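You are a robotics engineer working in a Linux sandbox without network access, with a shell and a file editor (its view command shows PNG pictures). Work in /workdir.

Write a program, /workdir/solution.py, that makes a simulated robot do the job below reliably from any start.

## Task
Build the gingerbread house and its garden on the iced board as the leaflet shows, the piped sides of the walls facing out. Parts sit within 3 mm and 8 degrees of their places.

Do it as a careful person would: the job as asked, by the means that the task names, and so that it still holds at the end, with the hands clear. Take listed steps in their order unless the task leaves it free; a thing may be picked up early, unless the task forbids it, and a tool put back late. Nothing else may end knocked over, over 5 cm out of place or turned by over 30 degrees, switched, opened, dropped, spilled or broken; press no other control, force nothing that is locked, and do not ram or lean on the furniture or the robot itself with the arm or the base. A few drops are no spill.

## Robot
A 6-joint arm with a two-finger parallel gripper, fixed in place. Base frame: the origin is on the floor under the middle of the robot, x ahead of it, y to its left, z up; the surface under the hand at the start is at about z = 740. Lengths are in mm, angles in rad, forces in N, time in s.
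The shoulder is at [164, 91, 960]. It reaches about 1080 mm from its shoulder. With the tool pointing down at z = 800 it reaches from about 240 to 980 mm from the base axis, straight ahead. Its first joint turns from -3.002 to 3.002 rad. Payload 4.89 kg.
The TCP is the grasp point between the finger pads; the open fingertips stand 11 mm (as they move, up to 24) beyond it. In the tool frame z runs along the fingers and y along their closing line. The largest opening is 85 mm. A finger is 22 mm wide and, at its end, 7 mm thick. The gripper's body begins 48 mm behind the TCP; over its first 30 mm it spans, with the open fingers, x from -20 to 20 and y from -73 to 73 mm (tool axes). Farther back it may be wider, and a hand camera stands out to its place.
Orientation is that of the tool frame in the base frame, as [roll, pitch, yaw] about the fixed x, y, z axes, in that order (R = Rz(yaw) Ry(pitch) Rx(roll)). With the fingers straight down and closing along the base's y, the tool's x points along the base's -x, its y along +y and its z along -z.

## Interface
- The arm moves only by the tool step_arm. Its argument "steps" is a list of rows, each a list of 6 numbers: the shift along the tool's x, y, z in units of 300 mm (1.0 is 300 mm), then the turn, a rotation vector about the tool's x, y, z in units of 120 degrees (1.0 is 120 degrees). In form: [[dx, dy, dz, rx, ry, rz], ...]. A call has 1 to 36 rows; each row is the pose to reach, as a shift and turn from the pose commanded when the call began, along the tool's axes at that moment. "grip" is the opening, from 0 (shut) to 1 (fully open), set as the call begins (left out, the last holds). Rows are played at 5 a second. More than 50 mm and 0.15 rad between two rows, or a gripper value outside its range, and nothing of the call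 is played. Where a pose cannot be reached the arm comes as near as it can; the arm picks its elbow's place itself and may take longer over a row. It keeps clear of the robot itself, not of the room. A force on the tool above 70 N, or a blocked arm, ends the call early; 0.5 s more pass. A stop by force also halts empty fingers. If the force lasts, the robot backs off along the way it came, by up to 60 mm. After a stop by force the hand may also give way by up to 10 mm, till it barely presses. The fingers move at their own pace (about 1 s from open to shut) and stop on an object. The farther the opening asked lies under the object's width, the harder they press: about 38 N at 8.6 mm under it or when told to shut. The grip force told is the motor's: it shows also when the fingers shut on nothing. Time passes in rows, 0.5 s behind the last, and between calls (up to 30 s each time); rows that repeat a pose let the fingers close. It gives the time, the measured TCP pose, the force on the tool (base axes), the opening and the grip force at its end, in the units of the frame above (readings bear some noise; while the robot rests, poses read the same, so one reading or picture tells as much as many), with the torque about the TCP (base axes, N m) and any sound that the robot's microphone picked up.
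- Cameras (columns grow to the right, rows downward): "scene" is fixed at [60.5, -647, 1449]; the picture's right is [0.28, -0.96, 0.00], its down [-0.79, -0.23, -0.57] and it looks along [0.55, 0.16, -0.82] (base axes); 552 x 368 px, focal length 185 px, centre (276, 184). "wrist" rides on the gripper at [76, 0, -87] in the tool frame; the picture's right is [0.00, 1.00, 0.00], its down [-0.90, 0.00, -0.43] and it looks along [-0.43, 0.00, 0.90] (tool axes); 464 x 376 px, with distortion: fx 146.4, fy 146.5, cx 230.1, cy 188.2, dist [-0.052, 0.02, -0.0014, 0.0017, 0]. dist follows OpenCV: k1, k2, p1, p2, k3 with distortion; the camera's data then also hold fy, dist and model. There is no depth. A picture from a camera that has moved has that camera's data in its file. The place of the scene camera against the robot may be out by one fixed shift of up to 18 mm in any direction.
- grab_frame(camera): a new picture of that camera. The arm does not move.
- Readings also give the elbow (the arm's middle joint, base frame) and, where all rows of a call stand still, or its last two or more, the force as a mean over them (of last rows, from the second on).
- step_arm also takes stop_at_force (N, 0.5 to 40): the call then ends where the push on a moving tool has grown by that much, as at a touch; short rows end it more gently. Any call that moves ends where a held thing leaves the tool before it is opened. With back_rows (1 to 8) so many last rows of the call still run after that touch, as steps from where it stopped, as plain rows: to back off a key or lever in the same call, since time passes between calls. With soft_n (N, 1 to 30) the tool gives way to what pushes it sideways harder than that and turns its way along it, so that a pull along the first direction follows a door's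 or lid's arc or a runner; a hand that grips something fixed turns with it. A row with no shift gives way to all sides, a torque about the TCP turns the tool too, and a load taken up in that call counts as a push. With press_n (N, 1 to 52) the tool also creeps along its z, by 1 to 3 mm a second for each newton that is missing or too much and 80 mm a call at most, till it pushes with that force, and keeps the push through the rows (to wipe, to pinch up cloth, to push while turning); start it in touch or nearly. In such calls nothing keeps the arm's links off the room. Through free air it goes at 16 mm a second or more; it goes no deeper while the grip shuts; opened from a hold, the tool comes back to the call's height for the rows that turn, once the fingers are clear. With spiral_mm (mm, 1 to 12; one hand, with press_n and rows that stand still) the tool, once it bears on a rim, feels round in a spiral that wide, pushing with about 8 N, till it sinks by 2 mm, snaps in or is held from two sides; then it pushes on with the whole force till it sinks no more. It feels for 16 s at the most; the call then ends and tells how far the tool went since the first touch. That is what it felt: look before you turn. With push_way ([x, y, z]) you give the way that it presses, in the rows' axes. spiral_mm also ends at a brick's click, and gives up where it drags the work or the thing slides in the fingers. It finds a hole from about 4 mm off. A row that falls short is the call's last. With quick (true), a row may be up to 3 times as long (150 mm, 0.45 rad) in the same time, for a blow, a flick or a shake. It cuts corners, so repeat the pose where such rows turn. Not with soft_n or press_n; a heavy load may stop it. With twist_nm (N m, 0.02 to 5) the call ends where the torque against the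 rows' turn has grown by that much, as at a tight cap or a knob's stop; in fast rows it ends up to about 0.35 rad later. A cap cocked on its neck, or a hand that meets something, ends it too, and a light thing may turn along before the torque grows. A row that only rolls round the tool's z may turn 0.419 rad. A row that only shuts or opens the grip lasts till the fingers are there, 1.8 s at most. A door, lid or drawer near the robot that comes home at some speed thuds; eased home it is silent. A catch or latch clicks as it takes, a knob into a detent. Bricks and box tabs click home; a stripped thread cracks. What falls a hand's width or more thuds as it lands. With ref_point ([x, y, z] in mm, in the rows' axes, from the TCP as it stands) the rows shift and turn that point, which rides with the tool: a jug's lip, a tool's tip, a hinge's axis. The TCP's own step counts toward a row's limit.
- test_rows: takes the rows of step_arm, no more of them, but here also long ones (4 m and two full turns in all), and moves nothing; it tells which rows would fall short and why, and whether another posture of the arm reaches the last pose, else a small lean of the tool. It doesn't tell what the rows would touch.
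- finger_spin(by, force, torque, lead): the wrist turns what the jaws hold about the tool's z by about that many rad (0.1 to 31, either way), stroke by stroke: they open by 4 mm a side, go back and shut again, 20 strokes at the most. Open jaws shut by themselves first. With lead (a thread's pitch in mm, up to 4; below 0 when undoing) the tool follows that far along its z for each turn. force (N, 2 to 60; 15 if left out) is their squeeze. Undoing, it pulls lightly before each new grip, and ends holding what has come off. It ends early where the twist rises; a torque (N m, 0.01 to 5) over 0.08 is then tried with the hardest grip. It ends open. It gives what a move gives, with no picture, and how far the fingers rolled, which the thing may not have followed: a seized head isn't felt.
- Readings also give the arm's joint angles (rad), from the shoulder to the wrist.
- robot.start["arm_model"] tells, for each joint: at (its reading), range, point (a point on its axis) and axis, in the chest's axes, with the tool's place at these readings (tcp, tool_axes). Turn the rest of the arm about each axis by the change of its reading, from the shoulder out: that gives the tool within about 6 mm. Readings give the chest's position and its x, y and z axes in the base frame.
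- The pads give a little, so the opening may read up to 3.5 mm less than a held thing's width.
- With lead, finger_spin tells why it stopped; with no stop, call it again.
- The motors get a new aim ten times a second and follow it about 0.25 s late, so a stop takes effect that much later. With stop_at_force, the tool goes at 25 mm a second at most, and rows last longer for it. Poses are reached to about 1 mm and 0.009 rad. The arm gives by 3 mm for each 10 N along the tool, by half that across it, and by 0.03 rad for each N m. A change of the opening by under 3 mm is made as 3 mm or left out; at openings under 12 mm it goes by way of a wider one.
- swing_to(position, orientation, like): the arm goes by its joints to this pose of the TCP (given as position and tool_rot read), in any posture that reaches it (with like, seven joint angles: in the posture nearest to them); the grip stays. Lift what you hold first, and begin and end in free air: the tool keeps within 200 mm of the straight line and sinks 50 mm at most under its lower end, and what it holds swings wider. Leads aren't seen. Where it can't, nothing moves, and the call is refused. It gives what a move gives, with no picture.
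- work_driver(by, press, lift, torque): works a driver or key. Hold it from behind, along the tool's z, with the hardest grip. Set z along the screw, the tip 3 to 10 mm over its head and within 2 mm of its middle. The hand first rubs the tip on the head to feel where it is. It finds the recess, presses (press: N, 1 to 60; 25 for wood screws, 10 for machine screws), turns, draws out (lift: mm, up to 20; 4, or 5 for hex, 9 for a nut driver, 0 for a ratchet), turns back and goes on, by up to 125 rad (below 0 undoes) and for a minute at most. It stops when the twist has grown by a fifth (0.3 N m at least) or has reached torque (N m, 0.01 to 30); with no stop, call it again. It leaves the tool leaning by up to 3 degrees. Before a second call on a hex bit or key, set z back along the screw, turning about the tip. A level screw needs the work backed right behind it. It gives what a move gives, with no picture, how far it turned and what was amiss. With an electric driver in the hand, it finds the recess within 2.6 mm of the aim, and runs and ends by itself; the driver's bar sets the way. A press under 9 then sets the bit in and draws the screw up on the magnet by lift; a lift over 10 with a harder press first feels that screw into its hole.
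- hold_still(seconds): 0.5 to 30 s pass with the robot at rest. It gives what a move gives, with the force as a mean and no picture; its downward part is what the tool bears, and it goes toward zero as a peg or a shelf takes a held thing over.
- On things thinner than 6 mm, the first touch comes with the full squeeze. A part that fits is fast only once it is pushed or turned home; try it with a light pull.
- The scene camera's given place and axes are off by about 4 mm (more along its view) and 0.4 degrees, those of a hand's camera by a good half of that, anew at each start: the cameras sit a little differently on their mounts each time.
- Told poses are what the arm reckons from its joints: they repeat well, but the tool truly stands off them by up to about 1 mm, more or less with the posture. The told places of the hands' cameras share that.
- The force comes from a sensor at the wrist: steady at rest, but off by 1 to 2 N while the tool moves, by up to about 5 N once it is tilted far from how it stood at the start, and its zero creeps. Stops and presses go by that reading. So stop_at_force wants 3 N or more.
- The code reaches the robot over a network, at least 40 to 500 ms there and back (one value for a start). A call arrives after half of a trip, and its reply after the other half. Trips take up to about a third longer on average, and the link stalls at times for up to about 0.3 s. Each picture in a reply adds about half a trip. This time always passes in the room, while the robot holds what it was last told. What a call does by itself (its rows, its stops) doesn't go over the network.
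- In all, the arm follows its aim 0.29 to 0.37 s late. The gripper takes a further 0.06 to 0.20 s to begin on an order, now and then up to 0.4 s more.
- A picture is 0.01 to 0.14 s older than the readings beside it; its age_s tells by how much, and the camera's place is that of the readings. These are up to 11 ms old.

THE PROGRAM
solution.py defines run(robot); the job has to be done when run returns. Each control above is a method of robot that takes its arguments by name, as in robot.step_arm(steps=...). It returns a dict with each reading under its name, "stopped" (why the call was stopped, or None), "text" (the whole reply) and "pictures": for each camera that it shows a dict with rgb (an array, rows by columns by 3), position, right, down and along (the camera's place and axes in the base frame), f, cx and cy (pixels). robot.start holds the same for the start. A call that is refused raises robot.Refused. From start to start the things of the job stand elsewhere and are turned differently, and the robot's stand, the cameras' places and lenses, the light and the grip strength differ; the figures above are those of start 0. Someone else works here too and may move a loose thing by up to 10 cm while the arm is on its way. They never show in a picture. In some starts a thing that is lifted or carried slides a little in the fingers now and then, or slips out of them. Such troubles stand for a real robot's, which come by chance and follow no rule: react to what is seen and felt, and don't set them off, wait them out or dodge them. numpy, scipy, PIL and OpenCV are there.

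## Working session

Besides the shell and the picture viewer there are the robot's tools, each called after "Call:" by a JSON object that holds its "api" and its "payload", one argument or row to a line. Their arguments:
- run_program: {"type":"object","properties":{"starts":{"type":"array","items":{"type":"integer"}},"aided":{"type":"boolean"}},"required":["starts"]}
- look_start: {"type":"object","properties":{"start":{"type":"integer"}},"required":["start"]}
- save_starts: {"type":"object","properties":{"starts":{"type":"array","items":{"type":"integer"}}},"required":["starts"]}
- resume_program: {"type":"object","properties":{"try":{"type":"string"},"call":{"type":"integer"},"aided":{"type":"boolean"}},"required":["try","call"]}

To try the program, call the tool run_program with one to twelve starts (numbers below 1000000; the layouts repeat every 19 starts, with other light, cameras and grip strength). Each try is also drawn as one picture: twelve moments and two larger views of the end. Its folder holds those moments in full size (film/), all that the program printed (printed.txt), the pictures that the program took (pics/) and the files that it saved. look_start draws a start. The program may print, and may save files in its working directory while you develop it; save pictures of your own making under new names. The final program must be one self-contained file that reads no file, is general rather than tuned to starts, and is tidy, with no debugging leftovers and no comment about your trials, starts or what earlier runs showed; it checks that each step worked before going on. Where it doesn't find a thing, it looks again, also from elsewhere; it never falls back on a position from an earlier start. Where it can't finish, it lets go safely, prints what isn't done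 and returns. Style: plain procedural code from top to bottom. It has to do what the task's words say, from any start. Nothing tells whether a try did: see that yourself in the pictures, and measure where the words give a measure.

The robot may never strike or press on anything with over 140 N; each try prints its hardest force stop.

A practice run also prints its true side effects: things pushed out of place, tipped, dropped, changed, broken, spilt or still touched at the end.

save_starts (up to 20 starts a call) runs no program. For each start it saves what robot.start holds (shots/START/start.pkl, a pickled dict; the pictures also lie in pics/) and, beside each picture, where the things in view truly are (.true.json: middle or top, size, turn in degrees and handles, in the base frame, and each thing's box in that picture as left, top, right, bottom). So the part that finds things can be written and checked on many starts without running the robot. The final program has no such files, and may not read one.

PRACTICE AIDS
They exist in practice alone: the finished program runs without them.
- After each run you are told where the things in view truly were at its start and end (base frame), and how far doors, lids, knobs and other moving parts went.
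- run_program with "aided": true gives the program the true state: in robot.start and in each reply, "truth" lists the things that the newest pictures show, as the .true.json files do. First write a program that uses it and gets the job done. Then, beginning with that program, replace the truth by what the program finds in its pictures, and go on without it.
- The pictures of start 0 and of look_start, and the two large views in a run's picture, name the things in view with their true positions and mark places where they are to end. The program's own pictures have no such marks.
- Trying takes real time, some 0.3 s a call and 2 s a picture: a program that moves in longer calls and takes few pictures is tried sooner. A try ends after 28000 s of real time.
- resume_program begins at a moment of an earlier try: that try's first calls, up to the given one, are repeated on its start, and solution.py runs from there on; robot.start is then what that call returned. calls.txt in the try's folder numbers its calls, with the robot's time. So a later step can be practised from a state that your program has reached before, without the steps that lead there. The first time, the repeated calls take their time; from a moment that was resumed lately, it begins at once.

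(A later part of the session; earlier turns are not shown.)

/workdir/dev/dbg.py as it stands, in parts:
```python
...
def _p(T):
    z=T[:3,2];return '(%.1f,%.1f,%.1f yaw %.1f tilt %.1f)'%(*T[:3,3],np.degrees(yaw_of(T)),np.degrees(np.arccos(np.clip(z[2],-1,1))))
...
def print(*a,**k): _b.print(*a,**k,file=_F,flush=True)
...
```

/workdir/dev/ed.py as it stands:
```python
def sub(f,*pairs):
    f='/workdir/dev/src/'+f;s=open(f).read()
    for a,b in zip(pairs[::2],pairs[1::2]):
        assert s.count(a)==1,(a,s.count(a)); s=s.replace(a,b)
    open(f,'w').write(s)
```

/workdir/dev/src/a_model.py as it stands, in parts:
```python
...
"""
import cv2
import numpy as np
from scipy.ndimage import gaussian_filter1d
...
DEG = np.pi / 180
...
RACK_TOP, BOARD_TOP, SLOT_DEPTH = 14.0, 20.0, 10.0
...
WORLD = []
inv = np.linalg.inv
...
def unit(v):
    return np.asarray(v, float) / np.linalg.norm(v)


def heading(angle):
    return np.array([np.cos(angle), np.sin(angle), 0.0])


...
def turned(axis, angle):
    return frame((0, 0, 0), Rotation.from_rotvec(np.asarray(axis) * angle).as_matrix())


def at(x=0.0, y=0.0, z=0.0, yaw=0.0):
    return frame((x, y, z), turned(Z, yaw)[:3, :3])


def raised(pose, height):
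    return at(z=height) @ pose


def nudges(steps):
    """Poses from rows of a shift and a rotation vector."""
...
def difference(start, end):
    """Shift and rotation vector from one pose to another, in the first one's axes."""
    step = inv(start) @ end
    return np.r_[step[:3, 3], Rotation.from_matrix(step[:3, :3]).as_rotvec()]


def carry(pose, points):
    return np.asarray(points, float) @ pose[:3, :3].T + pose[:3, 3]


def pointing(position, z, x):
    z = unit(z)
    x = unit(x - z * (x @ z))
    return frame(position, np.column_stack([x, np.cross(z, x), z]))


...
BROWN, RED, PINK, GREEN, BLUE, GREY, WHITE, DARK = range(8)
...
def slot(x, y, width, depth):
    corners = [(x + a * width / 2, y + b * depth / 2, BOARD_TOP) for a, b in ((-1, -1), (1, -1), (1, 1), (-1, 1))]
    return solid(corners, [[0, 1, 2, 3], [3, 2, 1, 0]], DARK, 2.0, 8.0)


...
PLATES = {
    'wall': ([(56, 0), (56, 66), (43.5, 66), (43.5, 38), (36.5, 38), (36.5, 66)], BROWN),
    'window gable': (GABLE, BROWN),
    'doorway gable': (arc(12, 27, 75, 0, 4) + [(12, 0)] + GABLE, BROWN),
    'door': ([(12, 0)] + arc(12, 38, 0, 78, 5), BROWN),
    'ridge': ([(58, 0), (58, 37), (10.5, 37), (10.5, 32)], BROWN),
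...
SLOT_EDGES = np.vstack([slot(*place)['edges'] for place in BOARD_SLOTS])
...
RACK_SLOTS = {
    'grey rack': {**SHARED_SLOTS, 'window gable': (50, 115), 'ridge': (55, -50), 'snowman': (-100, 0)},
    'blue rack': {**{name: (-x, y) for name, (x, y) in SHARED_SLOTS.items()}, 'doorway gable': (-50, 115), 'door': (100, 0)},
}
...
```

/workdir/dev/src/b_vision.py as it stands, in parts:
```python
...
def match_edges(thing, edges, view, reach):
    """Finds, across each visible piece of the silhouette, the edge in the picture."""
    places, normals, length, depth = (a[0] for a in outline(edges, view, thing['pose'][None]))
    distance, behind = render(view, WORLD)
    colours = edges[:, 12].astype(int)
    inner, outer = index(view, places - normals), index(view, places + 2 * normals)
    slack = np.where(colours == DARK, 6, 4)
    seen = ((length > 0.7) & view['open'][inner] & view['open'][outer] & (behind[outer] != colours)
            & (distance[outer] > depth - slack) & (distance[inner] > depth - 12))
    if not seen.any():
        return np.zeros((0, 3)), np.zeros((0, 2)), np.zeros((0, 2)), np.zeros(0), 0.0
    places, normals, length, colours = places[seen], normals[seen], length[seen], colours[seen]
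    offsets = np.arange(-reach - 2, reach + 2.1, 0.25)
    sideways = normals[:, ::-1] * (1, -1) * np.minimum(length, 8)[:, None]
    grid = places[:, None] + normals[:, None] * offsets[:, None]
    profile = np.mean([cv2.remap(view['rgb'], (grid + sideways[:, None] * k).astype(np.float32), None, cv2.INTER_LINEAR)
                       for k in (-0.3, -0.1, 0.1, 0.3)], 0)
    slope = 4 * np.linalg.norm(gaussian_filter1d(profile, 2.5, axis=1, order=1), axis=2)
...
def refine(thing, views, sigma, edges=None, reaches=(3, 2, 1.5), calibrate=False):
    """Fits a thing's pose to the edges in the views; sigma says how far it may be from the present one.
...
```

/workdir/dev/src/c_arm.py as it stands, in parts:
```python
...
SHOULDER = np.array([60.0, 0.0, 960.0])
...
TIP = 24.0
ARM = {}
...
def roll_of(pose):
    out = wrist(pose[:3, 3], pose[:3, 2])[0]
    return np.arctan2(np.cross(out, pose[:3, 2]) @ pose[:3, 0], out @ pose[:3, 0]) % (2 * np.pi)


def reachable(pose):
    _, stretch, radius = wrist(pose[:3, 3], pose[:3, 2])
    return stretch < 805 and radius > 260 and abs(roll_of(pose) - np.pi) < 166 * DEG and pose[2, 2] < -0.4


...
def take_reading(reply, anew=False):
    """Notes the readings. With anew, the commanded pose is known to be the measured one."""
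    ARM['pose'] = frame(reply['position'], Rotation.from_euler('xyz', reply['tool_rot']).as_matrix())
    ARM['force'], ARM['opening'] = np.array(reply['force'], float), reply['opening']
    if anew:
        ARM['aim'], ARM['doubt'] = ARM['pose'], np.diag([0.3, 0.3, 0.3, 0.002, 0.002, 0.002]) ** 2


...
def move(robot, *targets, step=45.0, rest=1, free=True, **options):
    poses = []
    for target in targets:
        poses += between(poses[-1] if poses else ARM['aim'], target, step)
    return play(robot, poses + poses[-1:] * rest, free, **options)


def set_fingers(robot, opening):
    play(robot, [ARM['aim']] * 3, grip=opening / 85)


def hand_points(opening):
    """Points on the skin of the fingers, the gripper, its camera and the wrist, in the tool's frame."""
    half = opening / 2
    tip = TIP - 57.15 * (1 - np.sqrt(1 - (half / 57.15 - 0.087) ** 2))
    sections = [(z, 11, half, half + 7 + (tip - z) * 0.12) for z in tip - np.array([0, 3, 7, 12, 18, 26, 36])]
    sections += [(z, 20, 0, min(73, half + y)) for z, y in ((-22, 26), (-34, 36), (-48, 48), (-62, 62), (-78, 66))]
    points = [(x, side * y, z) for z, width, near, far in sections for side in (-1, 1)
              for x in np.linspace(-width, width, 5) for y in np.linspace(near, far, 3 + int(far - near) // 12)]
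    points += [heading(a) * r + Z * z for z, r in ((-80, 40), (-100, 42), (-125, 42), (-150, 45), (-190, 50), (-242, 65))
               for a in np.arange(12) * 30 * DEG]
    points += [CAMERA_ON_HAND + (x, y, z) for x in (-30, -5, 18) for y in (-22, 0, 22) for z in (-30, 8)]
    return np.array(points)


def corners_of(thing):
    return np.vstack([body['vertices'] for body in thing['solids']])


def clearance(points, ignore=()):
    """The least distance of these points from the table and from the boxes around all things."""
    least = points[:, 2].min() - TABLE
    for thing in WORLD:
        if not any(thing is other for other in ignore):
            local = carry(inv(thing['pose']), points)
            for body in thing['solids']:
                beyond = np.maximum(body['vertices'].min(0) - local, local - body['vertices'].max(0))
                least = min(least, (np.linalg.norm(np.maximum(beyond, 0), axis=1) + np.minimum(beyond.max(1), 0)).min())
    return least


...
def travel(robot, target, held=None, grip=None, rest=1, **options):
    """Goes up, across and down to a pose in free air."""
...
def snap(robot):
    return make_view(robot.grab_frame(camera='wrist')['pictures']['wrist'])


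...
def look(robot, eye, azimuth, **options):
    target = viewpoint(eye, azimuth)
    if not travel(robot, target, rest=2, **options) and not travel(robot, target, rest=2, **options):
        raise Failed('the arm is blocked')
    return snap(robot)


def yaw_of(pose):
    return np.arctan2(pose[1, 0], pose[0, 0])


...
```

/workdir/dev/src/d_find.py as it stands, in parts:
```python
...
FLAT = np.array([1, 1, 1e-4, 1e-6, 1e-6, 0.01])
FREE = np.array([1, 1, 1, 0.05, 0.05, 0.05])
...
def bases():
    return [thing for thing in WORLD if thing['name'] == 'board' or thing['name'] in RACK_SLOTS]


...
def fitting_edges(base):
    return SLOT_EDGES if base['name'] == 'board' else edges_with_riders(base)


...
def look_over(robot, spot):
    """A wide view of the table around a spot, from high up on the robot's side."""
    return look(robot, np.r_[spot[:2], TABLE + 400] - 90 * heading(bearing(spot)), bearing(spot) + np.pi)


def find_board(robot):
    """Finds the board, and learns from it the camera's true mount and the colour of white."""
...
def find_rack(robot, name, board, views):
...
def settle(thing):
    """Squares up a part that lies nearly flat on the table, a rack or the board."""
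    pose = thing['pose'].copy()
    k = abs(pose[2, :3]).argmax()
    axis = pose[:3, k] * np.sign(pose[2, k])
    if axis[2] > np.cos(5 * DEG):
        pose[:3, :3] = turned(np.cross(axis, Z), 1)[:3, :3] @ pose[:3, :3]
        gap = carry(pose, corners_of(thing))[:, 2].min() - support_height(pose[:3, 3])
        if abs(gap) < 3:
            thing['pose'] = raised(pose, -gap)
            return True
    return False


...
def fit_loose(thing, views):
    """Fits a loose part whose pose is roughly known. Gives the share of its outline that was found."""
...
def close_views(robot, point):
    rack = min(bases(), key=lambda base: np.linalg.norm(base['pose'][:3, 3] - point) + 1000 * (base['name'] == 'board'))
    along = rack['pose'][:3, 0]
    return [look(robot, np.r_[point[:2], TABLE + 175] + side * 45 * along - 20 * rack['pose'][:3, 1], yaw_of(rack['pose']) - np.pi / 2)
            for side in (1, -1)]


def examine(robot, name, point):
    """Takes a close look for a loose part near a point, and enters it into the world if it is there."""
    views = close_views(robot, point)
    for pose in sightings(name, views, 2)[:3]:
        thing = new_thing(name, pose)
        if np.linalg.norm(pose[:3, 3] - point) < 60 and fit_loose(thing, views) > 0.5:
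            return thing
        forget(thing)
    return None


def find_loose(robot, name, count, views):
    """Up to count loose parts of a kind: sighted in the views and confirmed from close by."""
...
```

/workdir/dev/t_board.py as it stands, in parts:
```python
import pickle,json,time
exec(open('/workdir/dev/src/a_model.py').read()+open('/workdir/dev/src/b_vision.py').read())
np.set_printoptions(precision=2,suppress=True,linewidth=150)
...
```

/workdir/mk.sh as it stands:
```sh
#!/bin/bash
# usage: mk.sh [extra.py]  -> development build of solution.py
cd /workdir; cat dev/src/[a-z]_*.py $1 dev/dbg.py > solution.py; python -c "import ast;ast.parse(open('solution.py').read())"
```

View /workdir/m.png

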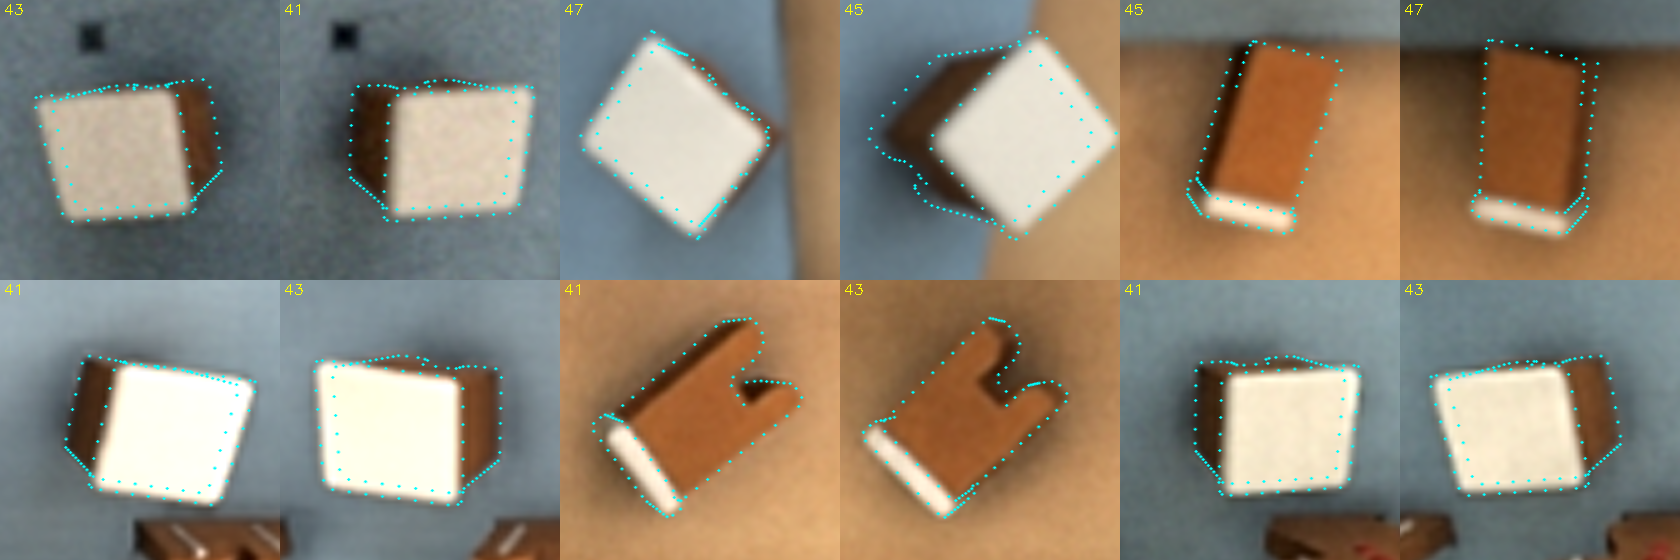

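```bash
cd /workdir; python - <<'E'
exec(open('dev/ed.py').read())
sub('b_vision.py',"""            & (distance[outer] > depth - slack) & (distance[inner] > depth - 12))""","""            & (distance[outer] > depth - slack) & (distance[inner] > depth - 12)
            & ((behind[inner] == colours) | (colours == DARK)))""")
sub('d_find.py',"if axis[2] > np.cos(5 * DEG):","if axis[2] > np.cos((9 if thing['name'] == 'chimney' else 4) * DEG):","fit_loose(thing, views) > 0.5","fit_loose(thing, views) > 0.45")
sub('c_arm.py',"""        if not any(thing is other for other in ignore):
            local = carry(inv(thing['pose']), points)
            for body in thing['solids']:
                beyond = np.maximum(body['vertices'].min(0) - local, local - body['vertices'].max(0))
                least = min(least, (np.linalg.norm(np.maximum(beyond, 0), axis=1) + np.minimum(beyond.max(1), 0)).min())
    return least
""","""        if thing is not ignore:
            least = min(least, distance_from(thing['solids'], carry(inv(thing['pose']), points)))
    return least
""","def clearance(points, ignore=()):",'''def distance_from(bodies, points):
    """The least distance of these points from the boxes around the bodies, negative inside."""
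    least = np.inf
    for body in bodies:
        beyond = np.maximum(body['vertices'].min(0) - points, points - body['vertices'].max(0))
        least = min(least, (np.linalg.norm(np.maximum(beyond, 0), axis=1) + np.minimum(beyond.max(1), 0)).min())
    return least


def clearance(points, ignore=None):''',"def hand_points(opening):","@lru_cache(maxsize=None)\ndef hand_points(opening):")
sub('a_model.py',"import cv2\n","from functools import lru_cache\n\nimport cv2\n")
E
cat > dev/src/e_plan.py <<'E'
# ---------------------------------------------------------------- choosing a hold

# How far the fingertips reach down over a standing plate.
REACH_OVER = {'wall': 30, 'window gable': 34, 'doorway gable': 34, 'door': 24, 'ridge': 17, 'forked tree': 30,
              'pointed tree': 17.5, 'man': 30, 'snowman': 28, 'fence': 22}


def hold(closing, lean, point, depth=0.0, aside=0.0):
    """The tool's pose for fingers that close along an azimuth, lean about it, and have a point on their pads.

    The point lies depth behind the fingertips and aside of their middle.
    """
    return at(*point, closing) @ turned(X, lean) @ pointing((0, 0, 0), -Z, Y) @ at(-aside, 0, depth - TIP)


def holds(thing):
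    """The ways to take a thing as it stands: cost, the tool's pose, and the width between the fingers."""
    name, pose = thing['name'], thing['pose']
    if name in PLATES:
        tips = (0, 0, corners_of(thing)[:, 2].max() - REACH_OVER[name])
        return [(abs(lean) / 4, pose @ hold(closing * DEG, lean * DEG, tips, -11 * np.tan(abs(lean) * DEG)), 6)
                for closing in (90, 270) for lean in (0, 10, -10, 20, -20)]
    if name == 'roof':
        return [(abs(lean) / 5 + (closing % 180 > 0), pose @ hold(closing * DEG, lean * DEG, (0, 0, 8), -11 * np.tan(abs(lean) * DEG)), 18)
                for closing in range(0, 360, 30) for lean in (0, 15, -15)]
    if name == 'chimney':
        level = [k for k in range(2) if abs(pose[2, k]) < 0.5]
        leans = (0, 20, -20, 35, -35, 45, -45, 55, -55)
        middle = carry(pose, (0, 0, 2 if len(level) == 2 else 4))
        return [(abs(lean) / 20 + k, hold(np.arctan2(*pose[1::-1, k] * side), lean * DEG, middle, 6 * (len(level) < 2) * (abs(lean) < 30)),
                 (22, 20)[k]) for k in level for side in (1, -1) for lean in leans]
    across = np.arctan2(pose[0, 2], -pose[1, 2])
    if pose[2, 2] > 0.9:
        return [(abs(lean) / 10, hold(closing * DEG, lean * DEG, pose[:3, 3], 12), 18) for closing in range(0, 360, 30) for lean in (0, 20, -20)]
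    return [(abs(lean) / 20 + 6 * abs(np.sin(turn * DEG)) + abs(aside) / 6 + (7 - depth) / 3,
             hold(across + turn * DEG, lean * DEG, pose[:3, 3], depth, aside), 18)
            for turn in range(0, 360, 20) for lean in (0, 15, -15, 30, -30, 40, -40, 50, -50)
            for depth, aside in ((7, 0), (5, 5.5), (5, -5.5), (4, 7), (4, -7))]


def opening_for(width):
    return width + (12 if width < 10 else 9)


def room_for_hand(tool, width, thing, pose):
    """How much room the open hand has at the thing and on its way in; 0 if the arm cannot get there."""
    if not all(reachable(p) for p in (tool, raised(tool, 25), tool @ at(z=-30))):
        return 0.0
    hand = hand_points(opening_for(width))
    points = np.vstack([carry(tool @ at(z=-back), hand) for back in (0, 12, 28)])
    room = clearance(points, thing)
    if thing['name'] == 'lollipop':
        room = min(room, distance_from(thing['solids'][1:], carry(inv(pose), points)))
    return room


def strays(tool):
    """Tells whether a leaning hand would stand out beyond the known things, on the side away from the robot."""
    back = (tool[:3, 3] - 242 * tool[:3, 2]) * (1, 1, 0)
    farther = np.linalg.norm((back - SHOULDER)[:2]) > np.linalg.norm((tool[:3, 3] - SHOULDER)[:2]) - 60
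    return tool[2, 2] > -0.95 and farther and min(np.linalg.norm((back - base['pose'][:3, 3])[:2]) for base in bases()) > 290


def strain(tool, room):
    """A cost for leaning the tool and for leaving it little room."""
    return (np.arccos(min(1, -tool[2, 2])) / (30 * DEG)) ** 2 + 4 / min(room, 8) + 3 * (abs(roll_of(tool) - np.pi) > 150 * DEG)


def choose_hold(thing, goals):
    """The best hold with which a thing can be both taken and set down at one of the goals, or None."""
    options = []
    for cost, tool, width in holds(thing):
        grip = inv(tool) @ thing['pose']
        for goal in goals:
            there = goal @ inv(grip)
            if there[2, 2] < -np.cos(58 * DEG):
                options.append((cost + strain(tool, 8) + strain(there, 8), cost, tool, width, goal, there))
    best, rooms = None, {}
    for least, cost, tool, width, goal, there in sorted(options, key=lambda option: option[0]):
        if best and least >= best['cost']:
            break
        if id(tool) not in rooms:
            rooms[id(tool)] = 0.0 if strays(tool) else room_for_hand(tool, width, thing, thing['pose'])
        if rooms[id(tool)] < 0.8 or strays(there):
            continue
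        room = room_for_hand(there, width, thing, goal)
        cost += strain(tool, rooms[id(tool)]) + strain(there, max(room, 0.1))
        if room >= 0.8 and (not best or cost < best['cost']):
            best = {'cost': cost, 'tool': tool, 'width': width, 'goal': goal}
    return best


def parking_places(thing):
    """Poses on the free part of a rack in which a loose part can be laid down to be taken anew."""
    attitudes = {'roof': [np.eye(4)], 'lollipop': [turned(X, 80 * DEG)],
                 'chimney': [np.eye(4), turned(X, np.pi / 2), turned(X, -np.pi / 2), turned(Y, np.pi / 2), turned(Y, -np.pi / 2)]}
    spots = [carry(rack['pose'], (x, -90, RACK_TOP)) for rack in bases() if rack['name'] in RACK_SLOTS for x in (-45, 0, 45)]
    ring = np.array([heading(k * np.pi / 6) * r + 22 * Z for k in range(12) for r in (15, 35, 55)])
    spot = max(spots, key=lambda s: min(clearance(s + ring, thing), 20) - np.linalg.norm(s - thing['pose'][:3, 3]) / 100)
    return [at(*spot - Z * carry(attitude, corners_of(thing))[:, 2].min(), yaw * DEG) @ attitude
            for attitude in attitudes[thing['name']] for yaw in range(0, 360, 30)]


def choose_detour(thing, goals):
    """A hold that lays the thing down on a rack in such a way that it can be taken to a goal from there."""
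    pose, useful = thing['pose'], []
    places = parking_places(thing)
    for place in places:
        thing['pose'] = place
        onward = choose_hold(thing, goals)
        if onward:
            useful.append((onward['cost'], place))
    thing['pose'] = pose
    least = min([cost for cost, _ in useful], default=0)
    for choice in ([place for cost, place in useful if cost < least + 1.5], [place for _, place in useful], places):
        plan = choose_hold(thing, choice)
        if plan:
            return plan
    return None


E
cat > dev/src/f_do.py <<'E'
# ---------------------------------------------------------------- taking and placing

IN_SLOT = np.array([1.5, 0.6, 0.1, 0.04, 0.002, 0.01])


def plate_view(robot, plate):
    """A picture of a standing plate from above, a little from its piped side."""
    top = corners_of(plate)[:, 2].max()
    eye = carry(plate['pose'], (0, -50, max(top + 125, 190)))
    return look(robot, eye, yaw_of(plate['pose']) - np.pi / 2)


def locate(robot, thing):
    """Looks at a part again just before it is taken. Tells whether it is still there."""
    if thing['name'] not in PLATES:
        views = close_views(robot, thing['pose'][:3, 3])
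        return fit_loose(thing, views) > 0.45
    views = [plate_view(robot, thing)]
    base = thing['base']
    if refine(base, views, FLAT * 2, fitting_edges(base)) < 0.3:
        return False
    return refine(thing, views, IN_SLOT) > 0.35


def take(robot, thing, plan):
    """Grips a thing and lifts it free. Gives its pose in the tool's frame, or None if it was missed."""
    tool, width = plan['tool'], plan['width']
    travel(robot, tool @ at(z=-40), grip=opening_for(width) / 85)
    if move(robot, tool, step=10, stop_at_force=8):
        set_fingers(robot, 0)
        print('gripped', thing['name'], ARM['opening'], difference(tool, ARM['pose']), ARM['force'])
        if width - 4.5 < ARM['opening'] < width + 1.5:
            grip = inv(tool @ nudges(difference(tool, ARM['pose']) * (1, 0, 1, 0, 1, 0))[0]) @ thing['pose']
            thing['base'] = None
            move(robot, raised(tool, 16), step=8, rest=0, free=False)
            return grip
        set_fingers(robot, opening_for(width))
    move(robot, ARM['aim'] @ at(z=-40))
    return None


def lower(robot, tool, height, unloaded, step=3.5):
    """Goes down to a height over the goal. Tells whether nothing stood in the way."""
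    move(robot, raised(tool, height), step=step, rest=2, free=False)
    print('  lower', height, difference(raised(tool, height), ARM['pose']), ARM['force'] - unloaded)
    return (ARM['force'] - unloaded)[2] < 3.0


def feel_in(robot):
    """Feels round under a light push until the held part sinks into its slot."""
    down = (ARM['aim'][:3, :3].T @ -Z).tolist()
    take_reading(robot.step_arm(steps=[[0] * 6] * 5, press_n=6, spiral_mm=4, push_way=down), anew=True)
    print('  spiral', ARM['pose'][:3, 3], ARM['force'])


def seat(robot, tool, foot, gates):
    """Lowers a held part to its goal. Gates are the heights over it at which the part must find into a slot."""
    unloaded = ARM['force']
    for gate in gates:
        lower(robot, tool, gate + 1.5, unloaded, 8)
        if not lower(robot, tool, gate - 4, unloaded):
            feel_in(robot)
            if ARM['pose'][2, 3] > tool[2, 3] + gate - 3:
                return False
            tool = at(*(carry(ARM['pose'], foot) - carry(tool, foot))[:2]) @ tool
    lower(robot, tool, -0.8, unloaded)
    return ARM['pose'][2, 3] < tool[2, 3] + 1.5


def let_go(robot, width):
    set_fingers(robot, opening_for(width))
    move(robot, ARM['aim'] @ at(z=-40), step=15, rest=0, free=False)


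def deliver(robot, thing, plan, board, gates):
    grip = take(robot, thing, plan)
    if grip is None:
        return False
    goal = inv(board['pose']) @ plan['goal']
    hover = max(gates, default=10) + 12
    travel(robot, raised(plan['goal'] @ inv(grip), hover), thing, grip, rest=2)
    thing['pose'] = ARM['pose'] @ grip
    view = snap(robot)
    print('held', thing['name'], view['n'], ARM['opening'], grip.round(4).tolist())
    refine(board, [view], FLAT * 0.5, SLOT_EDGES)
    foot = carry(grip, (0, 0, corners_of(thing)[:, 2].min()))
    seated = seat(robot, board['pose'] @ goal @ inv(grip), foot, gates)
    print('SEATED' if seated else 'NOT SEATED', thing['name'])
    let_go(robot, plan['width'])
    thing['pose'] = board['pose'] @ goal
    return True


def in_place(robot, thing, board):
    goal = thing['pose']
    thing['base'] = board
    if thing['name'] in PLATES:
        views = [plate_view(robot, thing)]
    else:
        views = [look(robot, goal[:3, 3] + 150 * Z + 60 * unit((goal[:3, 3] - carry(board['pose'], (1, 50, 0))) * (1, 1, 0)), yaw_of(board['pose']))]
    refine(board, views, FLAT * 0.5, SLOT_EDGES)
    return refine(thing, views, IN_SLOT if thing['name'] in PLATES else FREE * (1.5, 1.5, 1.5, 0.5, 0.5, 0.5)) > 0.35


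E
cat > dev/src/g_run.py <<'E'
# ---------------------------------------------------------------- the job

def roof_place(side):
    return at(29.7 * side, 50, 88.5) @ turned(Y, 40 * DEG * side) @ at(yaw=np.pi / 2)


# The leaflet's steps: the part, its place on the board, the heights over that place at which it
# has to find into a slot, and into how many equal turns about its own z a full turn divides.
LEAFLET = [
    ('wall', at(38, 50, 10, 90 * DEG), [10], 1),
    ('wall', at(-38, 50, 10, -90 * DEG), [10], 1),
    ('window gable', at(0, 90, 20, 180 * DEG), [56, 28], 1),
    ('doorway gable', at(0, 10, 20), [56, 28], 1),
    ('door', at(19, -14, 10, 90 * DEG), [10], 1),
    ('roof', roof_place(1), [], 2),
    ('roof', roof_place(-1), [], 2),
    ('ridge', at(0, 50, 99.5, 90 * DEG), [10.5], 1),
    ('chimney', at(0, 50, 139), [15, 10], 2),
    ('forked tree', at(110, 60, 10), [10], 1),
    ('forked tree', at(-110, 60, 10), [10], 1),
    ('pointed tree', at(110, 60, 20, 90 * DEG), [60, 30], 1),
    ('pointed tree', at(-110, 60, 20, 90 * DEG), [60, 30], 1),
    ('snowman', at(112, -30, 10), [10], 1),
    ('man', at(62, -45, 10), [10], 1),
    ('man', at(-75, -45, 10), [10], 1),
    ('lollipop', at(26, -100, 51), [10], 18),
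    ('lollipop', at(-26, -100, 51), [10], 18),
    ('fence', at(95, -100, 10), [10], 1),
    ('fence', at(-95, -100, 10), [10], 1),
]


def run(robot):
    take_reading(robot.start, anew=True)
    board, views = find_board(robot)
    for name in RACK_SLOTS:
        find_rack(robot, name, board, views)
    for name, count in (('roof', 2), ('lollipop', 2), ('chimney', 1)):
        find_loose(robot, name, count, views)
    bad = []
    for name, place, gates, turns in LEAFLET:
        spare = [thing for thing in WORLD if thing['name'] == name and thing['base'] is not board]
        print('=====', name)
        if not spare:
            bad.append((name, 'none'))
            continue
        thing = min(spare, key=lambda t: np.linalg.norm(t['pose'][:3, 3] - carry(board['pose'], place[:3, 3])))
        for attempt in range(3):
            if not locate(robot, thing):
                bad.append((name, 'lost'))
                break
            goals = [board['pose'] @ place @ at(yaw=2 * np.pi * k / turns) for k in range(turns)]
            plan = choose_hold(thing, goals)
            print('plan', plan and (round(plan['cost'], 1), _p(plan['tool']), _p(plan['goal'] @ inv(thing['pose']) @ plan['tool'])))
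            if plan:
                if deliver(robot, thing, plan, board, gates):
                    if not in_place(robot, thing, board):
                        bad.append((name, 'unseen'))
                    break
            elif name not in PLATES and (plan := choose_detour(thing, goals)):
                print('detour', _p(plan['tool']), _p(plan['goal']))
                deliver(robot, thing, plan, board, [])
        else:
            bad.append((name, 'tries'))
    look_over(robot, board['pose'][:3, 3])
    print(' ' * 160); print(bad)
E
./mk.sh
```

```text
(no output)
```

Call:
{"api": "run_program", "payload": {
  "starts": [8,12]
}}

```text
start 8: the program ran to its end; ended at 694 s after 342 calls; force stops 0; side effects: gh roof1 broken; picture: runs/016_start8/film.png
truly, at the start (base frame, mm): iced board middle [439.0, -403.0, 750.0], turned -138.0 degrees; biscuit door middle [566.0, -186.0, 769.0], turned -142.0 degrees; ridge biscuit middle [80.0, -594.0, 762.0], turned -137.0 degrees; biscuit chimney middle [683.0, -308.0, 751.0], turned -64.0 degrees; iced snowman middle [227.0, -525.0, 775.0], turned -137.0 degrees; biscuit wall middle [722.0, -133.0, 777.0], turned -142.0 degrees; doorway gable middle [755.0, -183.0, 789.0], turned -142.0 degrees; roof biscuit middle [585.0, -38.0, 764.0], turned 176.0 degrees; forked tree half middle [649.0, -267.0, 779.0], turned -142.0 degrees; pointed tree half middle [612.0, -219.0, 784.0], turned -142.0 degrees; gingerbread man middle [617.0, -145.0, 778.0], turned -142.0 degrees; biscuit fence middle [695.0, -83.0, 763.0], turned -142.0 degrees; pink lollipop middle [510.0, -90.0, 769.0], turned -142.0 degrees; biscuit wall middle [151.0, -671.0, 777.0], turned -137.0 degrees;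 window gable middle [195.0, -711.0, 789.0], turned -137.0 degrees; roof biscuit middle [57.0, -516.0, 764.0], turned 55.0 degrees
truly, at the end (base frame, mm): iced board middle [439.0, -403.0, 750.0], turned -138.0 degrees; biscuit door middle [566.0, -186.0, 769.0], turned -142.0 degrees; ridge biscuit middle [473.0, -439.0, 851.0], turned -48.0 degrees; biscuit chimney middle [683.0, -309.0, 751.0], turned -64.0 degrees; iced snowman middle [335.0, -456.0, 781.0], turned -137.0 degrees; biscuit wall middle [500.0, -414.0, 783.0], turned 132.0 degrees; doorway gable middle [446.0, -410.0, 805.0], turned -138.0 degrees; roof biscuit middle [500.0, -415.0, 836.0], turned 132.0 degrees; forked tree half middle [561.0, -374.0, 785.0], turned -138.0 degrees; pointed tree half middle [562.0, -374.0, 800.0], turned -48.0 degrees; gingerbread man middle [617.0, -145.0, 778.0], turned -142.0 degrees; biscuit fence middle [443.0, -265.0, 769.0], turned -138.0 degrees; pink lollipop middle [391.0, -312.0, 775.0], turned 81.0 degrees; biscuit wall middle [444.0, -466.0, 783.0], turned -48.0 degrees; window gable middle [499.0, -469.0, 805.0], turned 42.0 degrees; roof biscuit middle [446.0, -466.0, 836.0], turned 132.0 degrees
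[('door', 'tries'), ('roof', 'unseen'), ('ridge', 'unseen'), ('chimney', 'tries'), ('snowman', 'unseen'), ('man', 'lost')]
calls 342 real 852 cpu 40

start 12: the program ran to its end; ended at 733 s after 354 calls; force stops 0; side effects: gh roof0 broken; gh roof1 broken; picture: runs/016_start12/film.png
truly, at the start (base frame, mm): iced board middle [575.0, -469.0, 750.0], turned -135.0 degrees; biscuit door middle [689.0, -278.0, 769.0], turned -138.0 degrees; ridge biscuit middle [245.0, -676.0, 762.0], turned -136.0 degrees; biscuit chimney middle [595.0, -203.0, 771.0], turned 51.0 degrees; iced snowman middle [391.0, -605.0, 775.0], turned -136.0 degrees; biscuit wall middle [841.0, -215.0, 777.0], turned -138.0 degrees; doorway gable middle [877.0, -263.0, 789.0], turned -138.0 degrees; roof biscuit middle [768.0, -76.0, 764.0], turned 87.0 degrees; forked tree half middle [777.0, -354.0, 779.0], turned -138.0 degrees; pointed tree half middle [737.0, -309.0, 784.0], turned -138.0 degrees; gingerbread man middle [737.0, -235.0, 778.0], turned -138.0 degrees; biscuit fence middle [811.0, -168.0, 763.0], turned -138.0 degrees; pink lollipop middle [626.0, -187.0, 769.0], turned -138.0 degrees; biscuit wall middle [317.0, -752.0, 777.0], turned -136.0 degrees; window gable middle [362.0, -792.0, 789.0], turned -136.0 degrees; roof biscuit middle [144.0, -641.0, 764.0], turned 56.0 degrees
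truly, at the end (base frame, mm): iced board middle [575.0, -469.0, 750.0], turned -135.0 degrees; biscuit door middle [689.0, -278.0, 769.0], turned -138.0 degrees; ridge biscuit middle [611.0, -504.0, 851.0], turned -45.0 degrees; biscuit chimney middle [594.0, -204.0, 771.0], turned 51.0 degrees; iced snowman middle [474.0, -526.0, 781.0], turned -135.0 degrees; biscuit wall middle [638.0, -477.0, 783.0], turned 135.0 degrees; doorway gable middle [582.0, -475.0, 805.0], turned -135.0 degrees; roof biscuit middle [637.0, -477.0, 836.0], turned -45.0 degrees; forked tree half middle [695.0, -434.0, 785.0], turned -135.0 degrees; pointed tree half middle [694.0, -433.0, 800.0], turned -45.0 degrees; gingerbread man middle [596.0, -383.0, 784.0], turned -135.0 degrees; biscuit fence middle [789.0, -143.0, 757.0], turned -138.0 degrees; pink lollipop middle [669.0, -87.0, 754.0], turned 20.0 degrees; biscuit wall middle [583.0, -530.0, 783.0], turned -45.0 degrees; window gable middle [639.0, -532.0, 805.0], turned 45.0 degrees; roof biscuit middle [584.0, -530.0, 836.0], turned -45.0 degrees

calls 354 real 843 cpu 35
```

```bash
cd /workdir; sed -n '/=====/,$p' runs/016_start8/log.txt | grep -v "^held" | cut -c1-130 | head -150
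```

```text
===== wall
   fit grey rack [45] share 0.73 d [ 0.5 -0.4  0.   0.  -0.   0.1] (154.1,-592.2,740.0 yaw -136.8 tilt 0.0)
   fit wall [45] share 0.76 d [ 0.2  0.1  0.  -0.2 -0.   0. ] (151.6,-670.1,744.0 yaw -136.8 tilt 0.2)
plan (np.float64(1.0), '(151.8,-670.3,804.0 yaw 43.2 tilt 179.8)', '(444.3,-465.0,810.0 yaw 132.5 tilt 180.0)')
gripped wall 5.7 [-0.05  0.11 -0.    0.   -0.   -0.  ] [-0.4  0.8  0.1]
   fit board [51] share 0.97 d [-0.2  0.1 -0.   0.   0.  -0. ] (438.8,-402.4,740.0 yaw -137.5 tilt 0.0)
  lower 11.5 [-0.34 -0.09  0.1  -0.   -0.   -0.  ] [ 0.  -0.6 -0.3]
  lower 6 [-0.01 -0.6  -0.3  -0.   -0.    0.  ] [-1.9 -0.8  0.1]
  lower -0.8 [ 1.2  -0.16 -3.9   0.   -0.    0.  ] [-6.2  4.4 10.5]
NOT SEATED wall
   fit board [58] share 0.91 d [ 0.4 -1.   0.  -0.   0.  -0.1] (437.8,-402.0,740.0 yaw -137.6 tilt 0.0)
   fit wall [58] share 0.66 d [-0.1  0.4 -0.   0.1  0.  -0.1] (443.7,-464.2,750.0 yaw -47.7 tilt 0.1)
===== wall
   fit blue rack [60] share 0.73 d [ 1.   0.2 -0.   0.   0.   0.1] (644.6,-124.2,740.0 yaw -141.4 tilt 0.0)
   fit wall [60] share 0.66 d [-0.2  0.  -0.  -0.1 -0.  -0. ] (722.1,-132.7,744.0 yaw -141.4 tilt 0.1)
plan (np.float64(1.0), '(722.1,-132.8,804.0 yaw -141.4 tilt 179.9)', '(499.6,-413.3,810.0 yaw 132.4 tilt 180.0)')
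gripped wall 5.7 [ 0.21 -0.11 -0.   -0.    0.    0.  ] [0.7 0.8 0.4]
   fit board [66] share 0.98 d [-0.3  1.6 -0.  -0.   0.   0.1] (439.1,-402.9,740.0 yaw -137.5 tilt 0.0)
  lower 11.5 [-0.41  0.04  0.2  -0.    0.    0.  ] [ 0.6  1.5 -0.3]
  lower 6 [-0.29 -0.53 -0.4  -0.    0.    0.  ] [-0.3 -0.6  0.2]
  lower -0.8 [ 0.21 -0.34 -1.   -0.   -0.    0.  ] [ 0.3 -1.1  1.4]
SEATED wall
   fit board [73] share 0.88 d [ 0.4 -0.1  0.  -0.  -0.  -0.1] (438.8,-403.2,740.0 yaw -137.6 tilt 0.0)
   fit wall [73] share 0.85 d [-0.1  0.2  0.   0.1 -0.  -0. ] (500.5,-414.7,750.0 yaw 132.4 tilt 0.1)
===== window gable
   fit grey rack [75] share 0.70 d [ 0.7  0.   0.  -0.  -0.   0. ] (153.6,-592.7,740.0 yaw -136.7 tilt 0.0)
   fit window gable [75] share 0.69 d [ 0.8  0.   0.  -0.1  0.  -0.1] (195.5,-711.2,744.0 yaw -136.8 tilt 0.1)
plan (np.float64(1.0), '(195.5,-711.3,824.0 yaw 43.2 tilt 179.9)', '(499.4,-469.6,840.0 yaw -137.6 tilt 180.0)')
gripped window gable 5.2 [ 0.22  0.03  0.3  -0.01  0.    0.  ] [-0.4  0.6  0.8]
   fit board [81] share 0.90 d [ 0.3 -1.1  0.  -0.  -0.   0. ] (437.8,-402.6,740.0 yaw -137.6 tilt 0.0)
  lower 57.5 [ 0.3  -0.47 -0.1   0.    0.    0.  ] [-0.1  0.7 -0.5]
  lower 52 [ 0.16 -0.46 -0.1   0.    0.    0.  ] [ 0.6  0.  -0.5]
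  lower 29.5 [ 0.31 -0.19  0.3   0.    0.    0.  ] [-0.1  0.2 -0.3]
  lower 24 [ 0.3  -0.47 -0.1   0.    0.    0.  ] [ 0.1  0.1 -0.2]
  lower -0.8 [ 0.4   0.02 -0.9   0.    0.    0.  ] [-0.1  0.6  2.8]
SEATED window gable
   fit board [90] share 0.92 d [ 0.4  0.8 -0.  -0.   0.   0. ] (438.0,-403.5,740.0 yaw -137.5 tilt 0.0)
   fit window gable [90] share 0.55 d [ 0.4  0.6  0.  -0.1  0.   0.2] (498.7,-469.1,760.0 yaw 42.7 tilt 0.1)
===== doorway gable
   fit blue rack [92] share 0.73 d [ 0.3 -0.2  0.  -0.   0.   0.1] (644.2,-124.2,740.0 yaw -141.3 tilt 0.0)
   fit doorway gable [92] share 0.58 d [-0.  -0.   0.  -0.3  0.  -0.1] (755.1,-182.7,744.0 yaw -141.4 tilt 0.3)
plan (np.float64(1.0), '(755.4,-183.0,824.0 yaw 38.6 tilt 179.7)', '(444.8,-410.8,840.0 yaw 42.5 tilt 180.0)')
gripped doorway gable 5.2 [-0.05  0.12 -0.1  -0.   -0.    0.  ] [0.4 0.7 0.7]
   fit board [98] share 0.90 d [-1.1 -0.1  0.  -0.   0.  -0.1] (438.8,-402.7,740.0 yaw -137.6 tilt 0.0)
  lower 57.5 [-0.32  0.67  0.    0.   -0.   -0.  ] [1.2 1.1 0.6]
  lower 52 [-0.11  0.59  0.1   0.   -0.   -0.  ] [0.8 0.3 1.1]
  lower 29.5 [-0.2   0.24  0.1   0.   -0.   -0.  ] [0.3 1.1 0.8]
  lower 24 [-0.25  0.6   0.3   0.    0.   -0.  ] [-0.3  1.5  0.5]
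  lower -0.8 [-0.06  0.23 -0.7   0.    0.   -0.  ] [0.1 1.7 3.3]
SEATED doorway gable
   fit board [107] share 0.97 d [-0.1 -0.1 -0.   0.   0.   0.1] (438.8,-402.5,740.0 yaw -137.5 tilt 0.0)
   fit doorway gable [107] share 0.53 d [ 0.5  0.4  0.  -0.1  0.   0.3] (445.4,-410.5,760.0 yaw -137.3 tilt 0.1)
===== door
   fit blue rack [109] share 0.78 d [-1.3 -1.5  0.  -0.   0.  -0.1] (644.3,-122.3,740.0 yaw -141.4 tilt 0.0)
   fit door [109] share 0.42 d [ 0.4  0.  -0.  -0.3  0.  -0. ] (565.8,-184.9,744.0 yaw -141.4 tilt 0.3)
plan None
   fit blue rack [111] share 0.77 d [-0.   0.2  0.   0.   0.   0. ] (644.4,-122.4,740.0 yaw -141.4 tilt 0.0)
   fit door [111] share 0.36 d [ 0.  -0.  -0.  -0.2 -0.  -0. ] (565.9,-185.0,744.0 yaw -141.5 tilt 0.6)
plan None
   fit blue rack [113] share 0.78 d [ 0.1 -0.2  0.   0.  -0.  -0. ] (644.2,-122.3,740.0 yaw -141.4 tilt 0.0)
   fit door [113] share 0.40 d [ 0. -0. -0. -0.  0. -0.] (565.7,-184.9,744.0 yaw -141.5 tilt 0.6)
plan None
===== roof
   fit roof [115, 117] share 0.64 d [-0.5 -0.1  0.5  0.4 -0.4 -0.2] (57.6,-515.3,754.5 yaw -124.4 tilt 0.6)
   fit roof [115, 117] share 0.63 d [ 0.1  0.   0.   0.  -0.   0. ] (57.6,-515.4,754.0 yaw -124.4 tilt 0.0)
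plan (np.float64(2.8), '(57.6,-515.4,786.0 yaw -34.4 tilt 180.0)', '(435.5,-473.4,853.0 yaw 42.5 tilt 140.0)')
gripped roof 16.0 [-0.01  0.26 -0.2   0.    0.   -0.  ] [0.6 1.3 0.1]
   fit board [123] share 0.92 d [ 0.7  0.6 -0.   0.  -0.  -0.1] (438.7,-403.5,740.0 yaw -137.6 tilt 0.0)
  lower -0.8 [ 0.08  0.35 -0.9   0.    0.   -0.  ] [-0.9  0.4  2.7]
SEATED roof
   fit board [128] share 0.96 d [-0.3 -1.1  0.  -0.  -0.   0. ] (438.1,-402.5,740.0 yaw -137.6 tilt 0.0)
   fit roof [128] share 0.20 d [ 1.2 -0.8 -0.8  0.3  0.3 -0. ] (450.7,-460.4,827.4 yaw -47.3 tilt 40.3)
===== roof
   fit roof [130, 132] share 0.58 d [-0.  -0.1  0.5 -0.9 -0.1  0.2] (584.6,-38.1,754.5 yaw -3.2 tilt 0.9)
   fit roof [130, 132] share 0.58 d [ 0.  0. -0. -0. -0. -0.] (584.6,-38.1,754.0 yaw -3.2 tilt 0.0)
plan (np.float64(2.8), '(584.6,-38.1,786.0 yaw 86.8 tilt 180.0)', '(509.0,-405.5,853.0 yaw 42.4 tilt 140.0)')
gripped roof 16.8 [ 0.38 -0.17 -0.8   0.   -0.   -0.  ] [0.8 1.  0.6]
   fit board [138] share 0.87 d [-0.4  0.5  0.  -0.  -0.   0. ] (438.8,-402.6,740.0 yaw -137.5 tilt 0.0)
  lower -0.8 [-0.21  0.16 -0.64  0.   -0.    0.  ] [0.4 0.2 1.3]
SEATED roof
   fit board [143] share 0.93 d [ 0.4  0.4  0.  -0.   0.  -0.1] (438.7,-403.2,740.0 yaw -137.6 tilt 0.0)
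   fit roof [143] share 0.73 d [ 0.4  2.9 -3.9 -0.  -0.7  0.2] (494.4,-420.5,823.6 yaw -47.0 tilt 40.0)
===== ridge
   fit grey rack [145] share 0.69 d [-1.6 -0.2 -0.   0.  -0.   0. ] (154.6,-591.4,740.0 yaw -136.7 tilt 0.0)
   fit ridge [145] share 0.70 d [ 0.3 -0.  -0.   0.  -0.   0.1] (80.1,-592.9,744.0 yaw -136.6 tilt 0.0)
plan (np.float64(1.1), '(80.0,-592.9,788.0 yaw 43.4 tilt 180.0)', '(472.4,-440.1,883.5 yaw 132.4 tilt 180.0)')
gripped ridge 5.7 [ 0.56  0.51 -0.1   0.   -0.   -0.  ] [0.3 0.5 0. ]
   fit board [151] share 0.97 d [-0.5 -0.4 -0.  -0.   0.   0.1] (438.8,-402.6,740.0 yaw -137.5 tilt 0.0)
  lower 12.0 [0.12 0.22 0.   0.   0.   0.  ] [ 0.1  0.2 -0.2]
  lower 6.5 [-0.08  0.44 -0.5   0.    0.    0.  ] [-0.6  0.  -0.4]
  lower -0.8 [ 0.2   0.43 -0.5   0.    0.    0.  ] [ 0.3  0.4 -0.3]
SEATED ridge
   fit board [158] share 0.96 d [ 0.3 -0.3  0.  -0.  -0.  -0. ] (438.4,-402.6,740.0 yaw -137.5 tilt 0.0)
   fit ridge [158] share 0.30 d [-2.5 -0.2 -0.   2.4 -0.   0. ] (470.3,-437.8,839.5 yaw -47.5 tilt 2.4)
===== chimney
   fit chimney [160, 162] share 0.70 d [-0.3 -0.1  0.1 -0.7  0.1  0.6] (682.7,-307.3,751.3 yaw 38.4 tilt 90.1)
   fit chimney [160, 162] share 0.69 d [-0.  0. -0. -0.  0.  0.] (682.7,-307.2,751.0 yaw 38.4 tilt 90.0)
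   fit chimney [160, 162] share 0.55 d [ 0.4 -1.3  0.8 -1.9  0.6  5.7] (683.5,-307.7,749.7 yaw 26.7 tilt 88.1)
   fit chimney [160, 162] share 0.49 d [-0.6 -0.  -0.2 -0.   0.3 -0. ] (682.9,-307.8,750.0 yaw 26.9 tilt 90.0)
plan None
detour (684.5,-310.8,769.0 yaw 116.7 tilt 180.0) (588.1,-51.9,765.0 yaw 120.0 tilt 90.0)
  ! 164 stopped in row 4: the force on the tool changed by as much as was asked; the commanded pose now lies on the row's line, as
   fit chimney [167, 169] share 0.72 d [-0.1  0.1  0.6  0.6 -3.2  0.5] (683.0,-307.7,751.1 yaw -54.2 tilt 86.8)
   fit chimney [167, 169] share 0.69 d [ 0.   0.  -0.5 -0.5  0.   0. ] (682.8,-307.3,751.0 yaw -54.2 tilt 90.0)
   fit chimney [167, 169] share 0.56 d [ 0.4 -1.   0.8 -2.9 -0.5  4.1] (683.5,-307.8,750.0 yaw 26.4 tilt 87.1)
   fit chimney [167, 169] share 0.54 d [-0.4 -0.  -0.4 -0.  -0.  -0. ] (682.9,-307.6,750.0 yaw 26.2 tilt 90.0)
plan None
detour (684.6,-310.8,769.0 yaw 116.6 tilt 180.0) (588.1,-51.9,765.0 yaw 90.0 tilt 90.0)
  ! 171 stopped in row 4: the force on the tool changed by as much as was asked; the commanded pose now lies on the row's line, as
   fit chimney [174, 176] share 0.73 d [-0.3  0.1  0.7  0.1 -2.4  0.6] (683.2,-307.8,751.3 yaw -49.5 tilt 87.6)
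   fit chimney [174, 176] share 0.69 d [-0.  -0.  -0.4 -0.2  0.   0. ] (683.0,-307.5,751.0 yaw -49.5 tilt 90.0)
   fit chimney [174, 176] share 0.50 d [-0.  -0.2  0.8 -1.7 -0.5 -3. ] (683.2,-308.0,750.8 yaw 26.0 tilt 88.3)
   fit chimney [174, 176] share 0.44 d [ 0.2 -0.  -0.2 -0.   1.2 -0. ] (683.3,-307.8,750.0 yaw 27.2 tilt 90.0)
plan None
detour (684.8,-311.0,769.0 yaw 116.7 tilt 180.0) (588.1,-51.9,765.0 yaw 90.0 tilt 90.0)
  ! 178 stopped in row 5: the force on the tool changed by as much as was asked; the commanded pose now lies on the row's line, as
===== forked tree
   fit grey rack [181] share 0.70 d [ 1.7  0.8 -0.  -0.   0.  -0. ] (153.9,-593.2,740.0 yaw -136.7 tilt 0.0)
   fit forked tree [181] share 0.68 d [ 0.3  0.2  0.  -0.2 -0.   0. ] (294.5,-619.0,744.0 yaw -136.7 tilt 0.2)
plan (np.float64(1.0), '(294.7,-619.2,808.0 yaw 43.3 tilt 179.8)', '(397.8,-521.1,814.0 yaw 42.5 tilt 180.0)')
gripped forked tree 4.8 [ 0.31 -0.61  0.21 -0.    0.    0.  ] [0.5 0.6 0. ]
   fit board [187] share 0.93 d [ 0.1 -0.2 -0.  -0.  -0.  -0.1] (438.2,-402.6,740.0 yaw -137.6 tilt 0.0)
  lower 11.5 [ 0.25  0.49  0.39  0.   -0.   -0.  ] [-0.4 -0.5  0.1]
  lower 6 [ 0.25  0.49 -0.11  0.   -0.   -0.  ] [-0.5  0.1 -0.2]
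  lower -0.8 [ 0.29 -0.15 -0.91  0.   -0.   -0.  ] [ 0.  -0.8  2. ]
SEATED forked tree
   fit board [194] share 0.93 d [-0.1 -0.5 -0.   0.   0.   0.2] (438.0,-402.1,740.0 yaw -137.5 tilt 0.0)
   fit forked tree [194] share 0.61 d [-0.1  0.2  0.   0.2  0.  -0.1] (397.7,-520.8,750.0 yaw -137.6 tilt 0.2)
===== forked tree
   fit blue rack [196] share 0.68 d [ 0.9  0.4 -0.  -0.  -0.   0.1] (643.7,-123.1,740.0 yaw -141.4 tilt 0.0)
   fit forked tree [196] share 0.62 d [ 0.5  0.3  0.  -0.   0.  -0. ] (648.9,-266.6,744.0 yaw -141.4 tilt 0.0)
plan (np.float64(1.0), '(648.9,-266.6,808.0 yaw 38.6 tilt 180.0)', '(559.6,-372.0,814.0 yaw 42.5 tilt 180.0)')
gripped forked tree 5.2 [-0.07  0.03  0.01  0.   -0.   -0.  ] [0.9 0.3 0.4]
   fit board [202] share 0.91 d [ 0.5  1.3 -0.   0.  -0.  -0.4] (438.5,-403.4,740.0 yaw -137.9 tilt 0.0)
  lower 11.5 [ 0.69 -0.05  0.29  0.01  0.   -0.01] [ 0.5  0.6 -0.1]
  lower 6 [ 0.69 -0.05  0.49  0.01  0.   -0.01] [ 0.2  0.8 -0.6]
  lower -0.8 [-0.1  -0.22 -0.61  0.01  0.   -0.01] [0.2 1.7 3.2]
SEATED forked tree
   fit board [209] share 0.91 d [-0.5  0.3 -0.   0.  -0.   0.3] (439.1,-403.3,740.0 yaw -137.6 tilt 0.0)
   fit forked tree [209] share 0.62 d [0.8 0.  0.  0.2 0.  0. ] (560.2,-373.9,750.0 yaw -137.6 tilt 0.2)
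===== pointed tree
   fit grey rack [211] share 0.82 d [-0.6  0.3 -0.  -0.   0.   0.1] (154.5,-593.0,740.0 yaw -136.7 tilt 0.0)
   fit pointed tree [211] share 0.59 d [ 0.1 -0.   0.   0.1  0.   0. ] (254.0,-574.8,744.0 yaw -136.7 tilt 0.1)
plan (np.float64(2.0), '(253.9,-574.7,830.5 yaw 43.3 tilt 179.9)', '(398.4,-521.8,846.5 yaw 132.4 tilt 180.0)')
gripped pointed tree 5.2 [ 0.14  0.1  -0.4  -0.   -0.01 -0.  ] [-0.4  0.5  0.1]
   fit board [217] share 0.96 d [-0.5 -1.4  0.  -0.   0.   0. ] (438.5,-401.9,740.0 yaw -137.5 tilt 0.0)
  lower 61.5 [-0.15  0.11  0.2  -0.    0.01  0.  ] [-0.4 -0.4 -0.4]
  lower 56 [-0.22  0.18 -0.3  -0.    0.    0.  ] [-0.6 -0.3  1.1]
  lower 31.5 [ 0.13  0.24  0.2  -0.    0.    0.  ] [ 0.1 -0.4 -0.3]
  lower 26 [-0.08  0.18  0.3  -0.    0.    0.  ] [ 0.3 -0.3  0.3]
```

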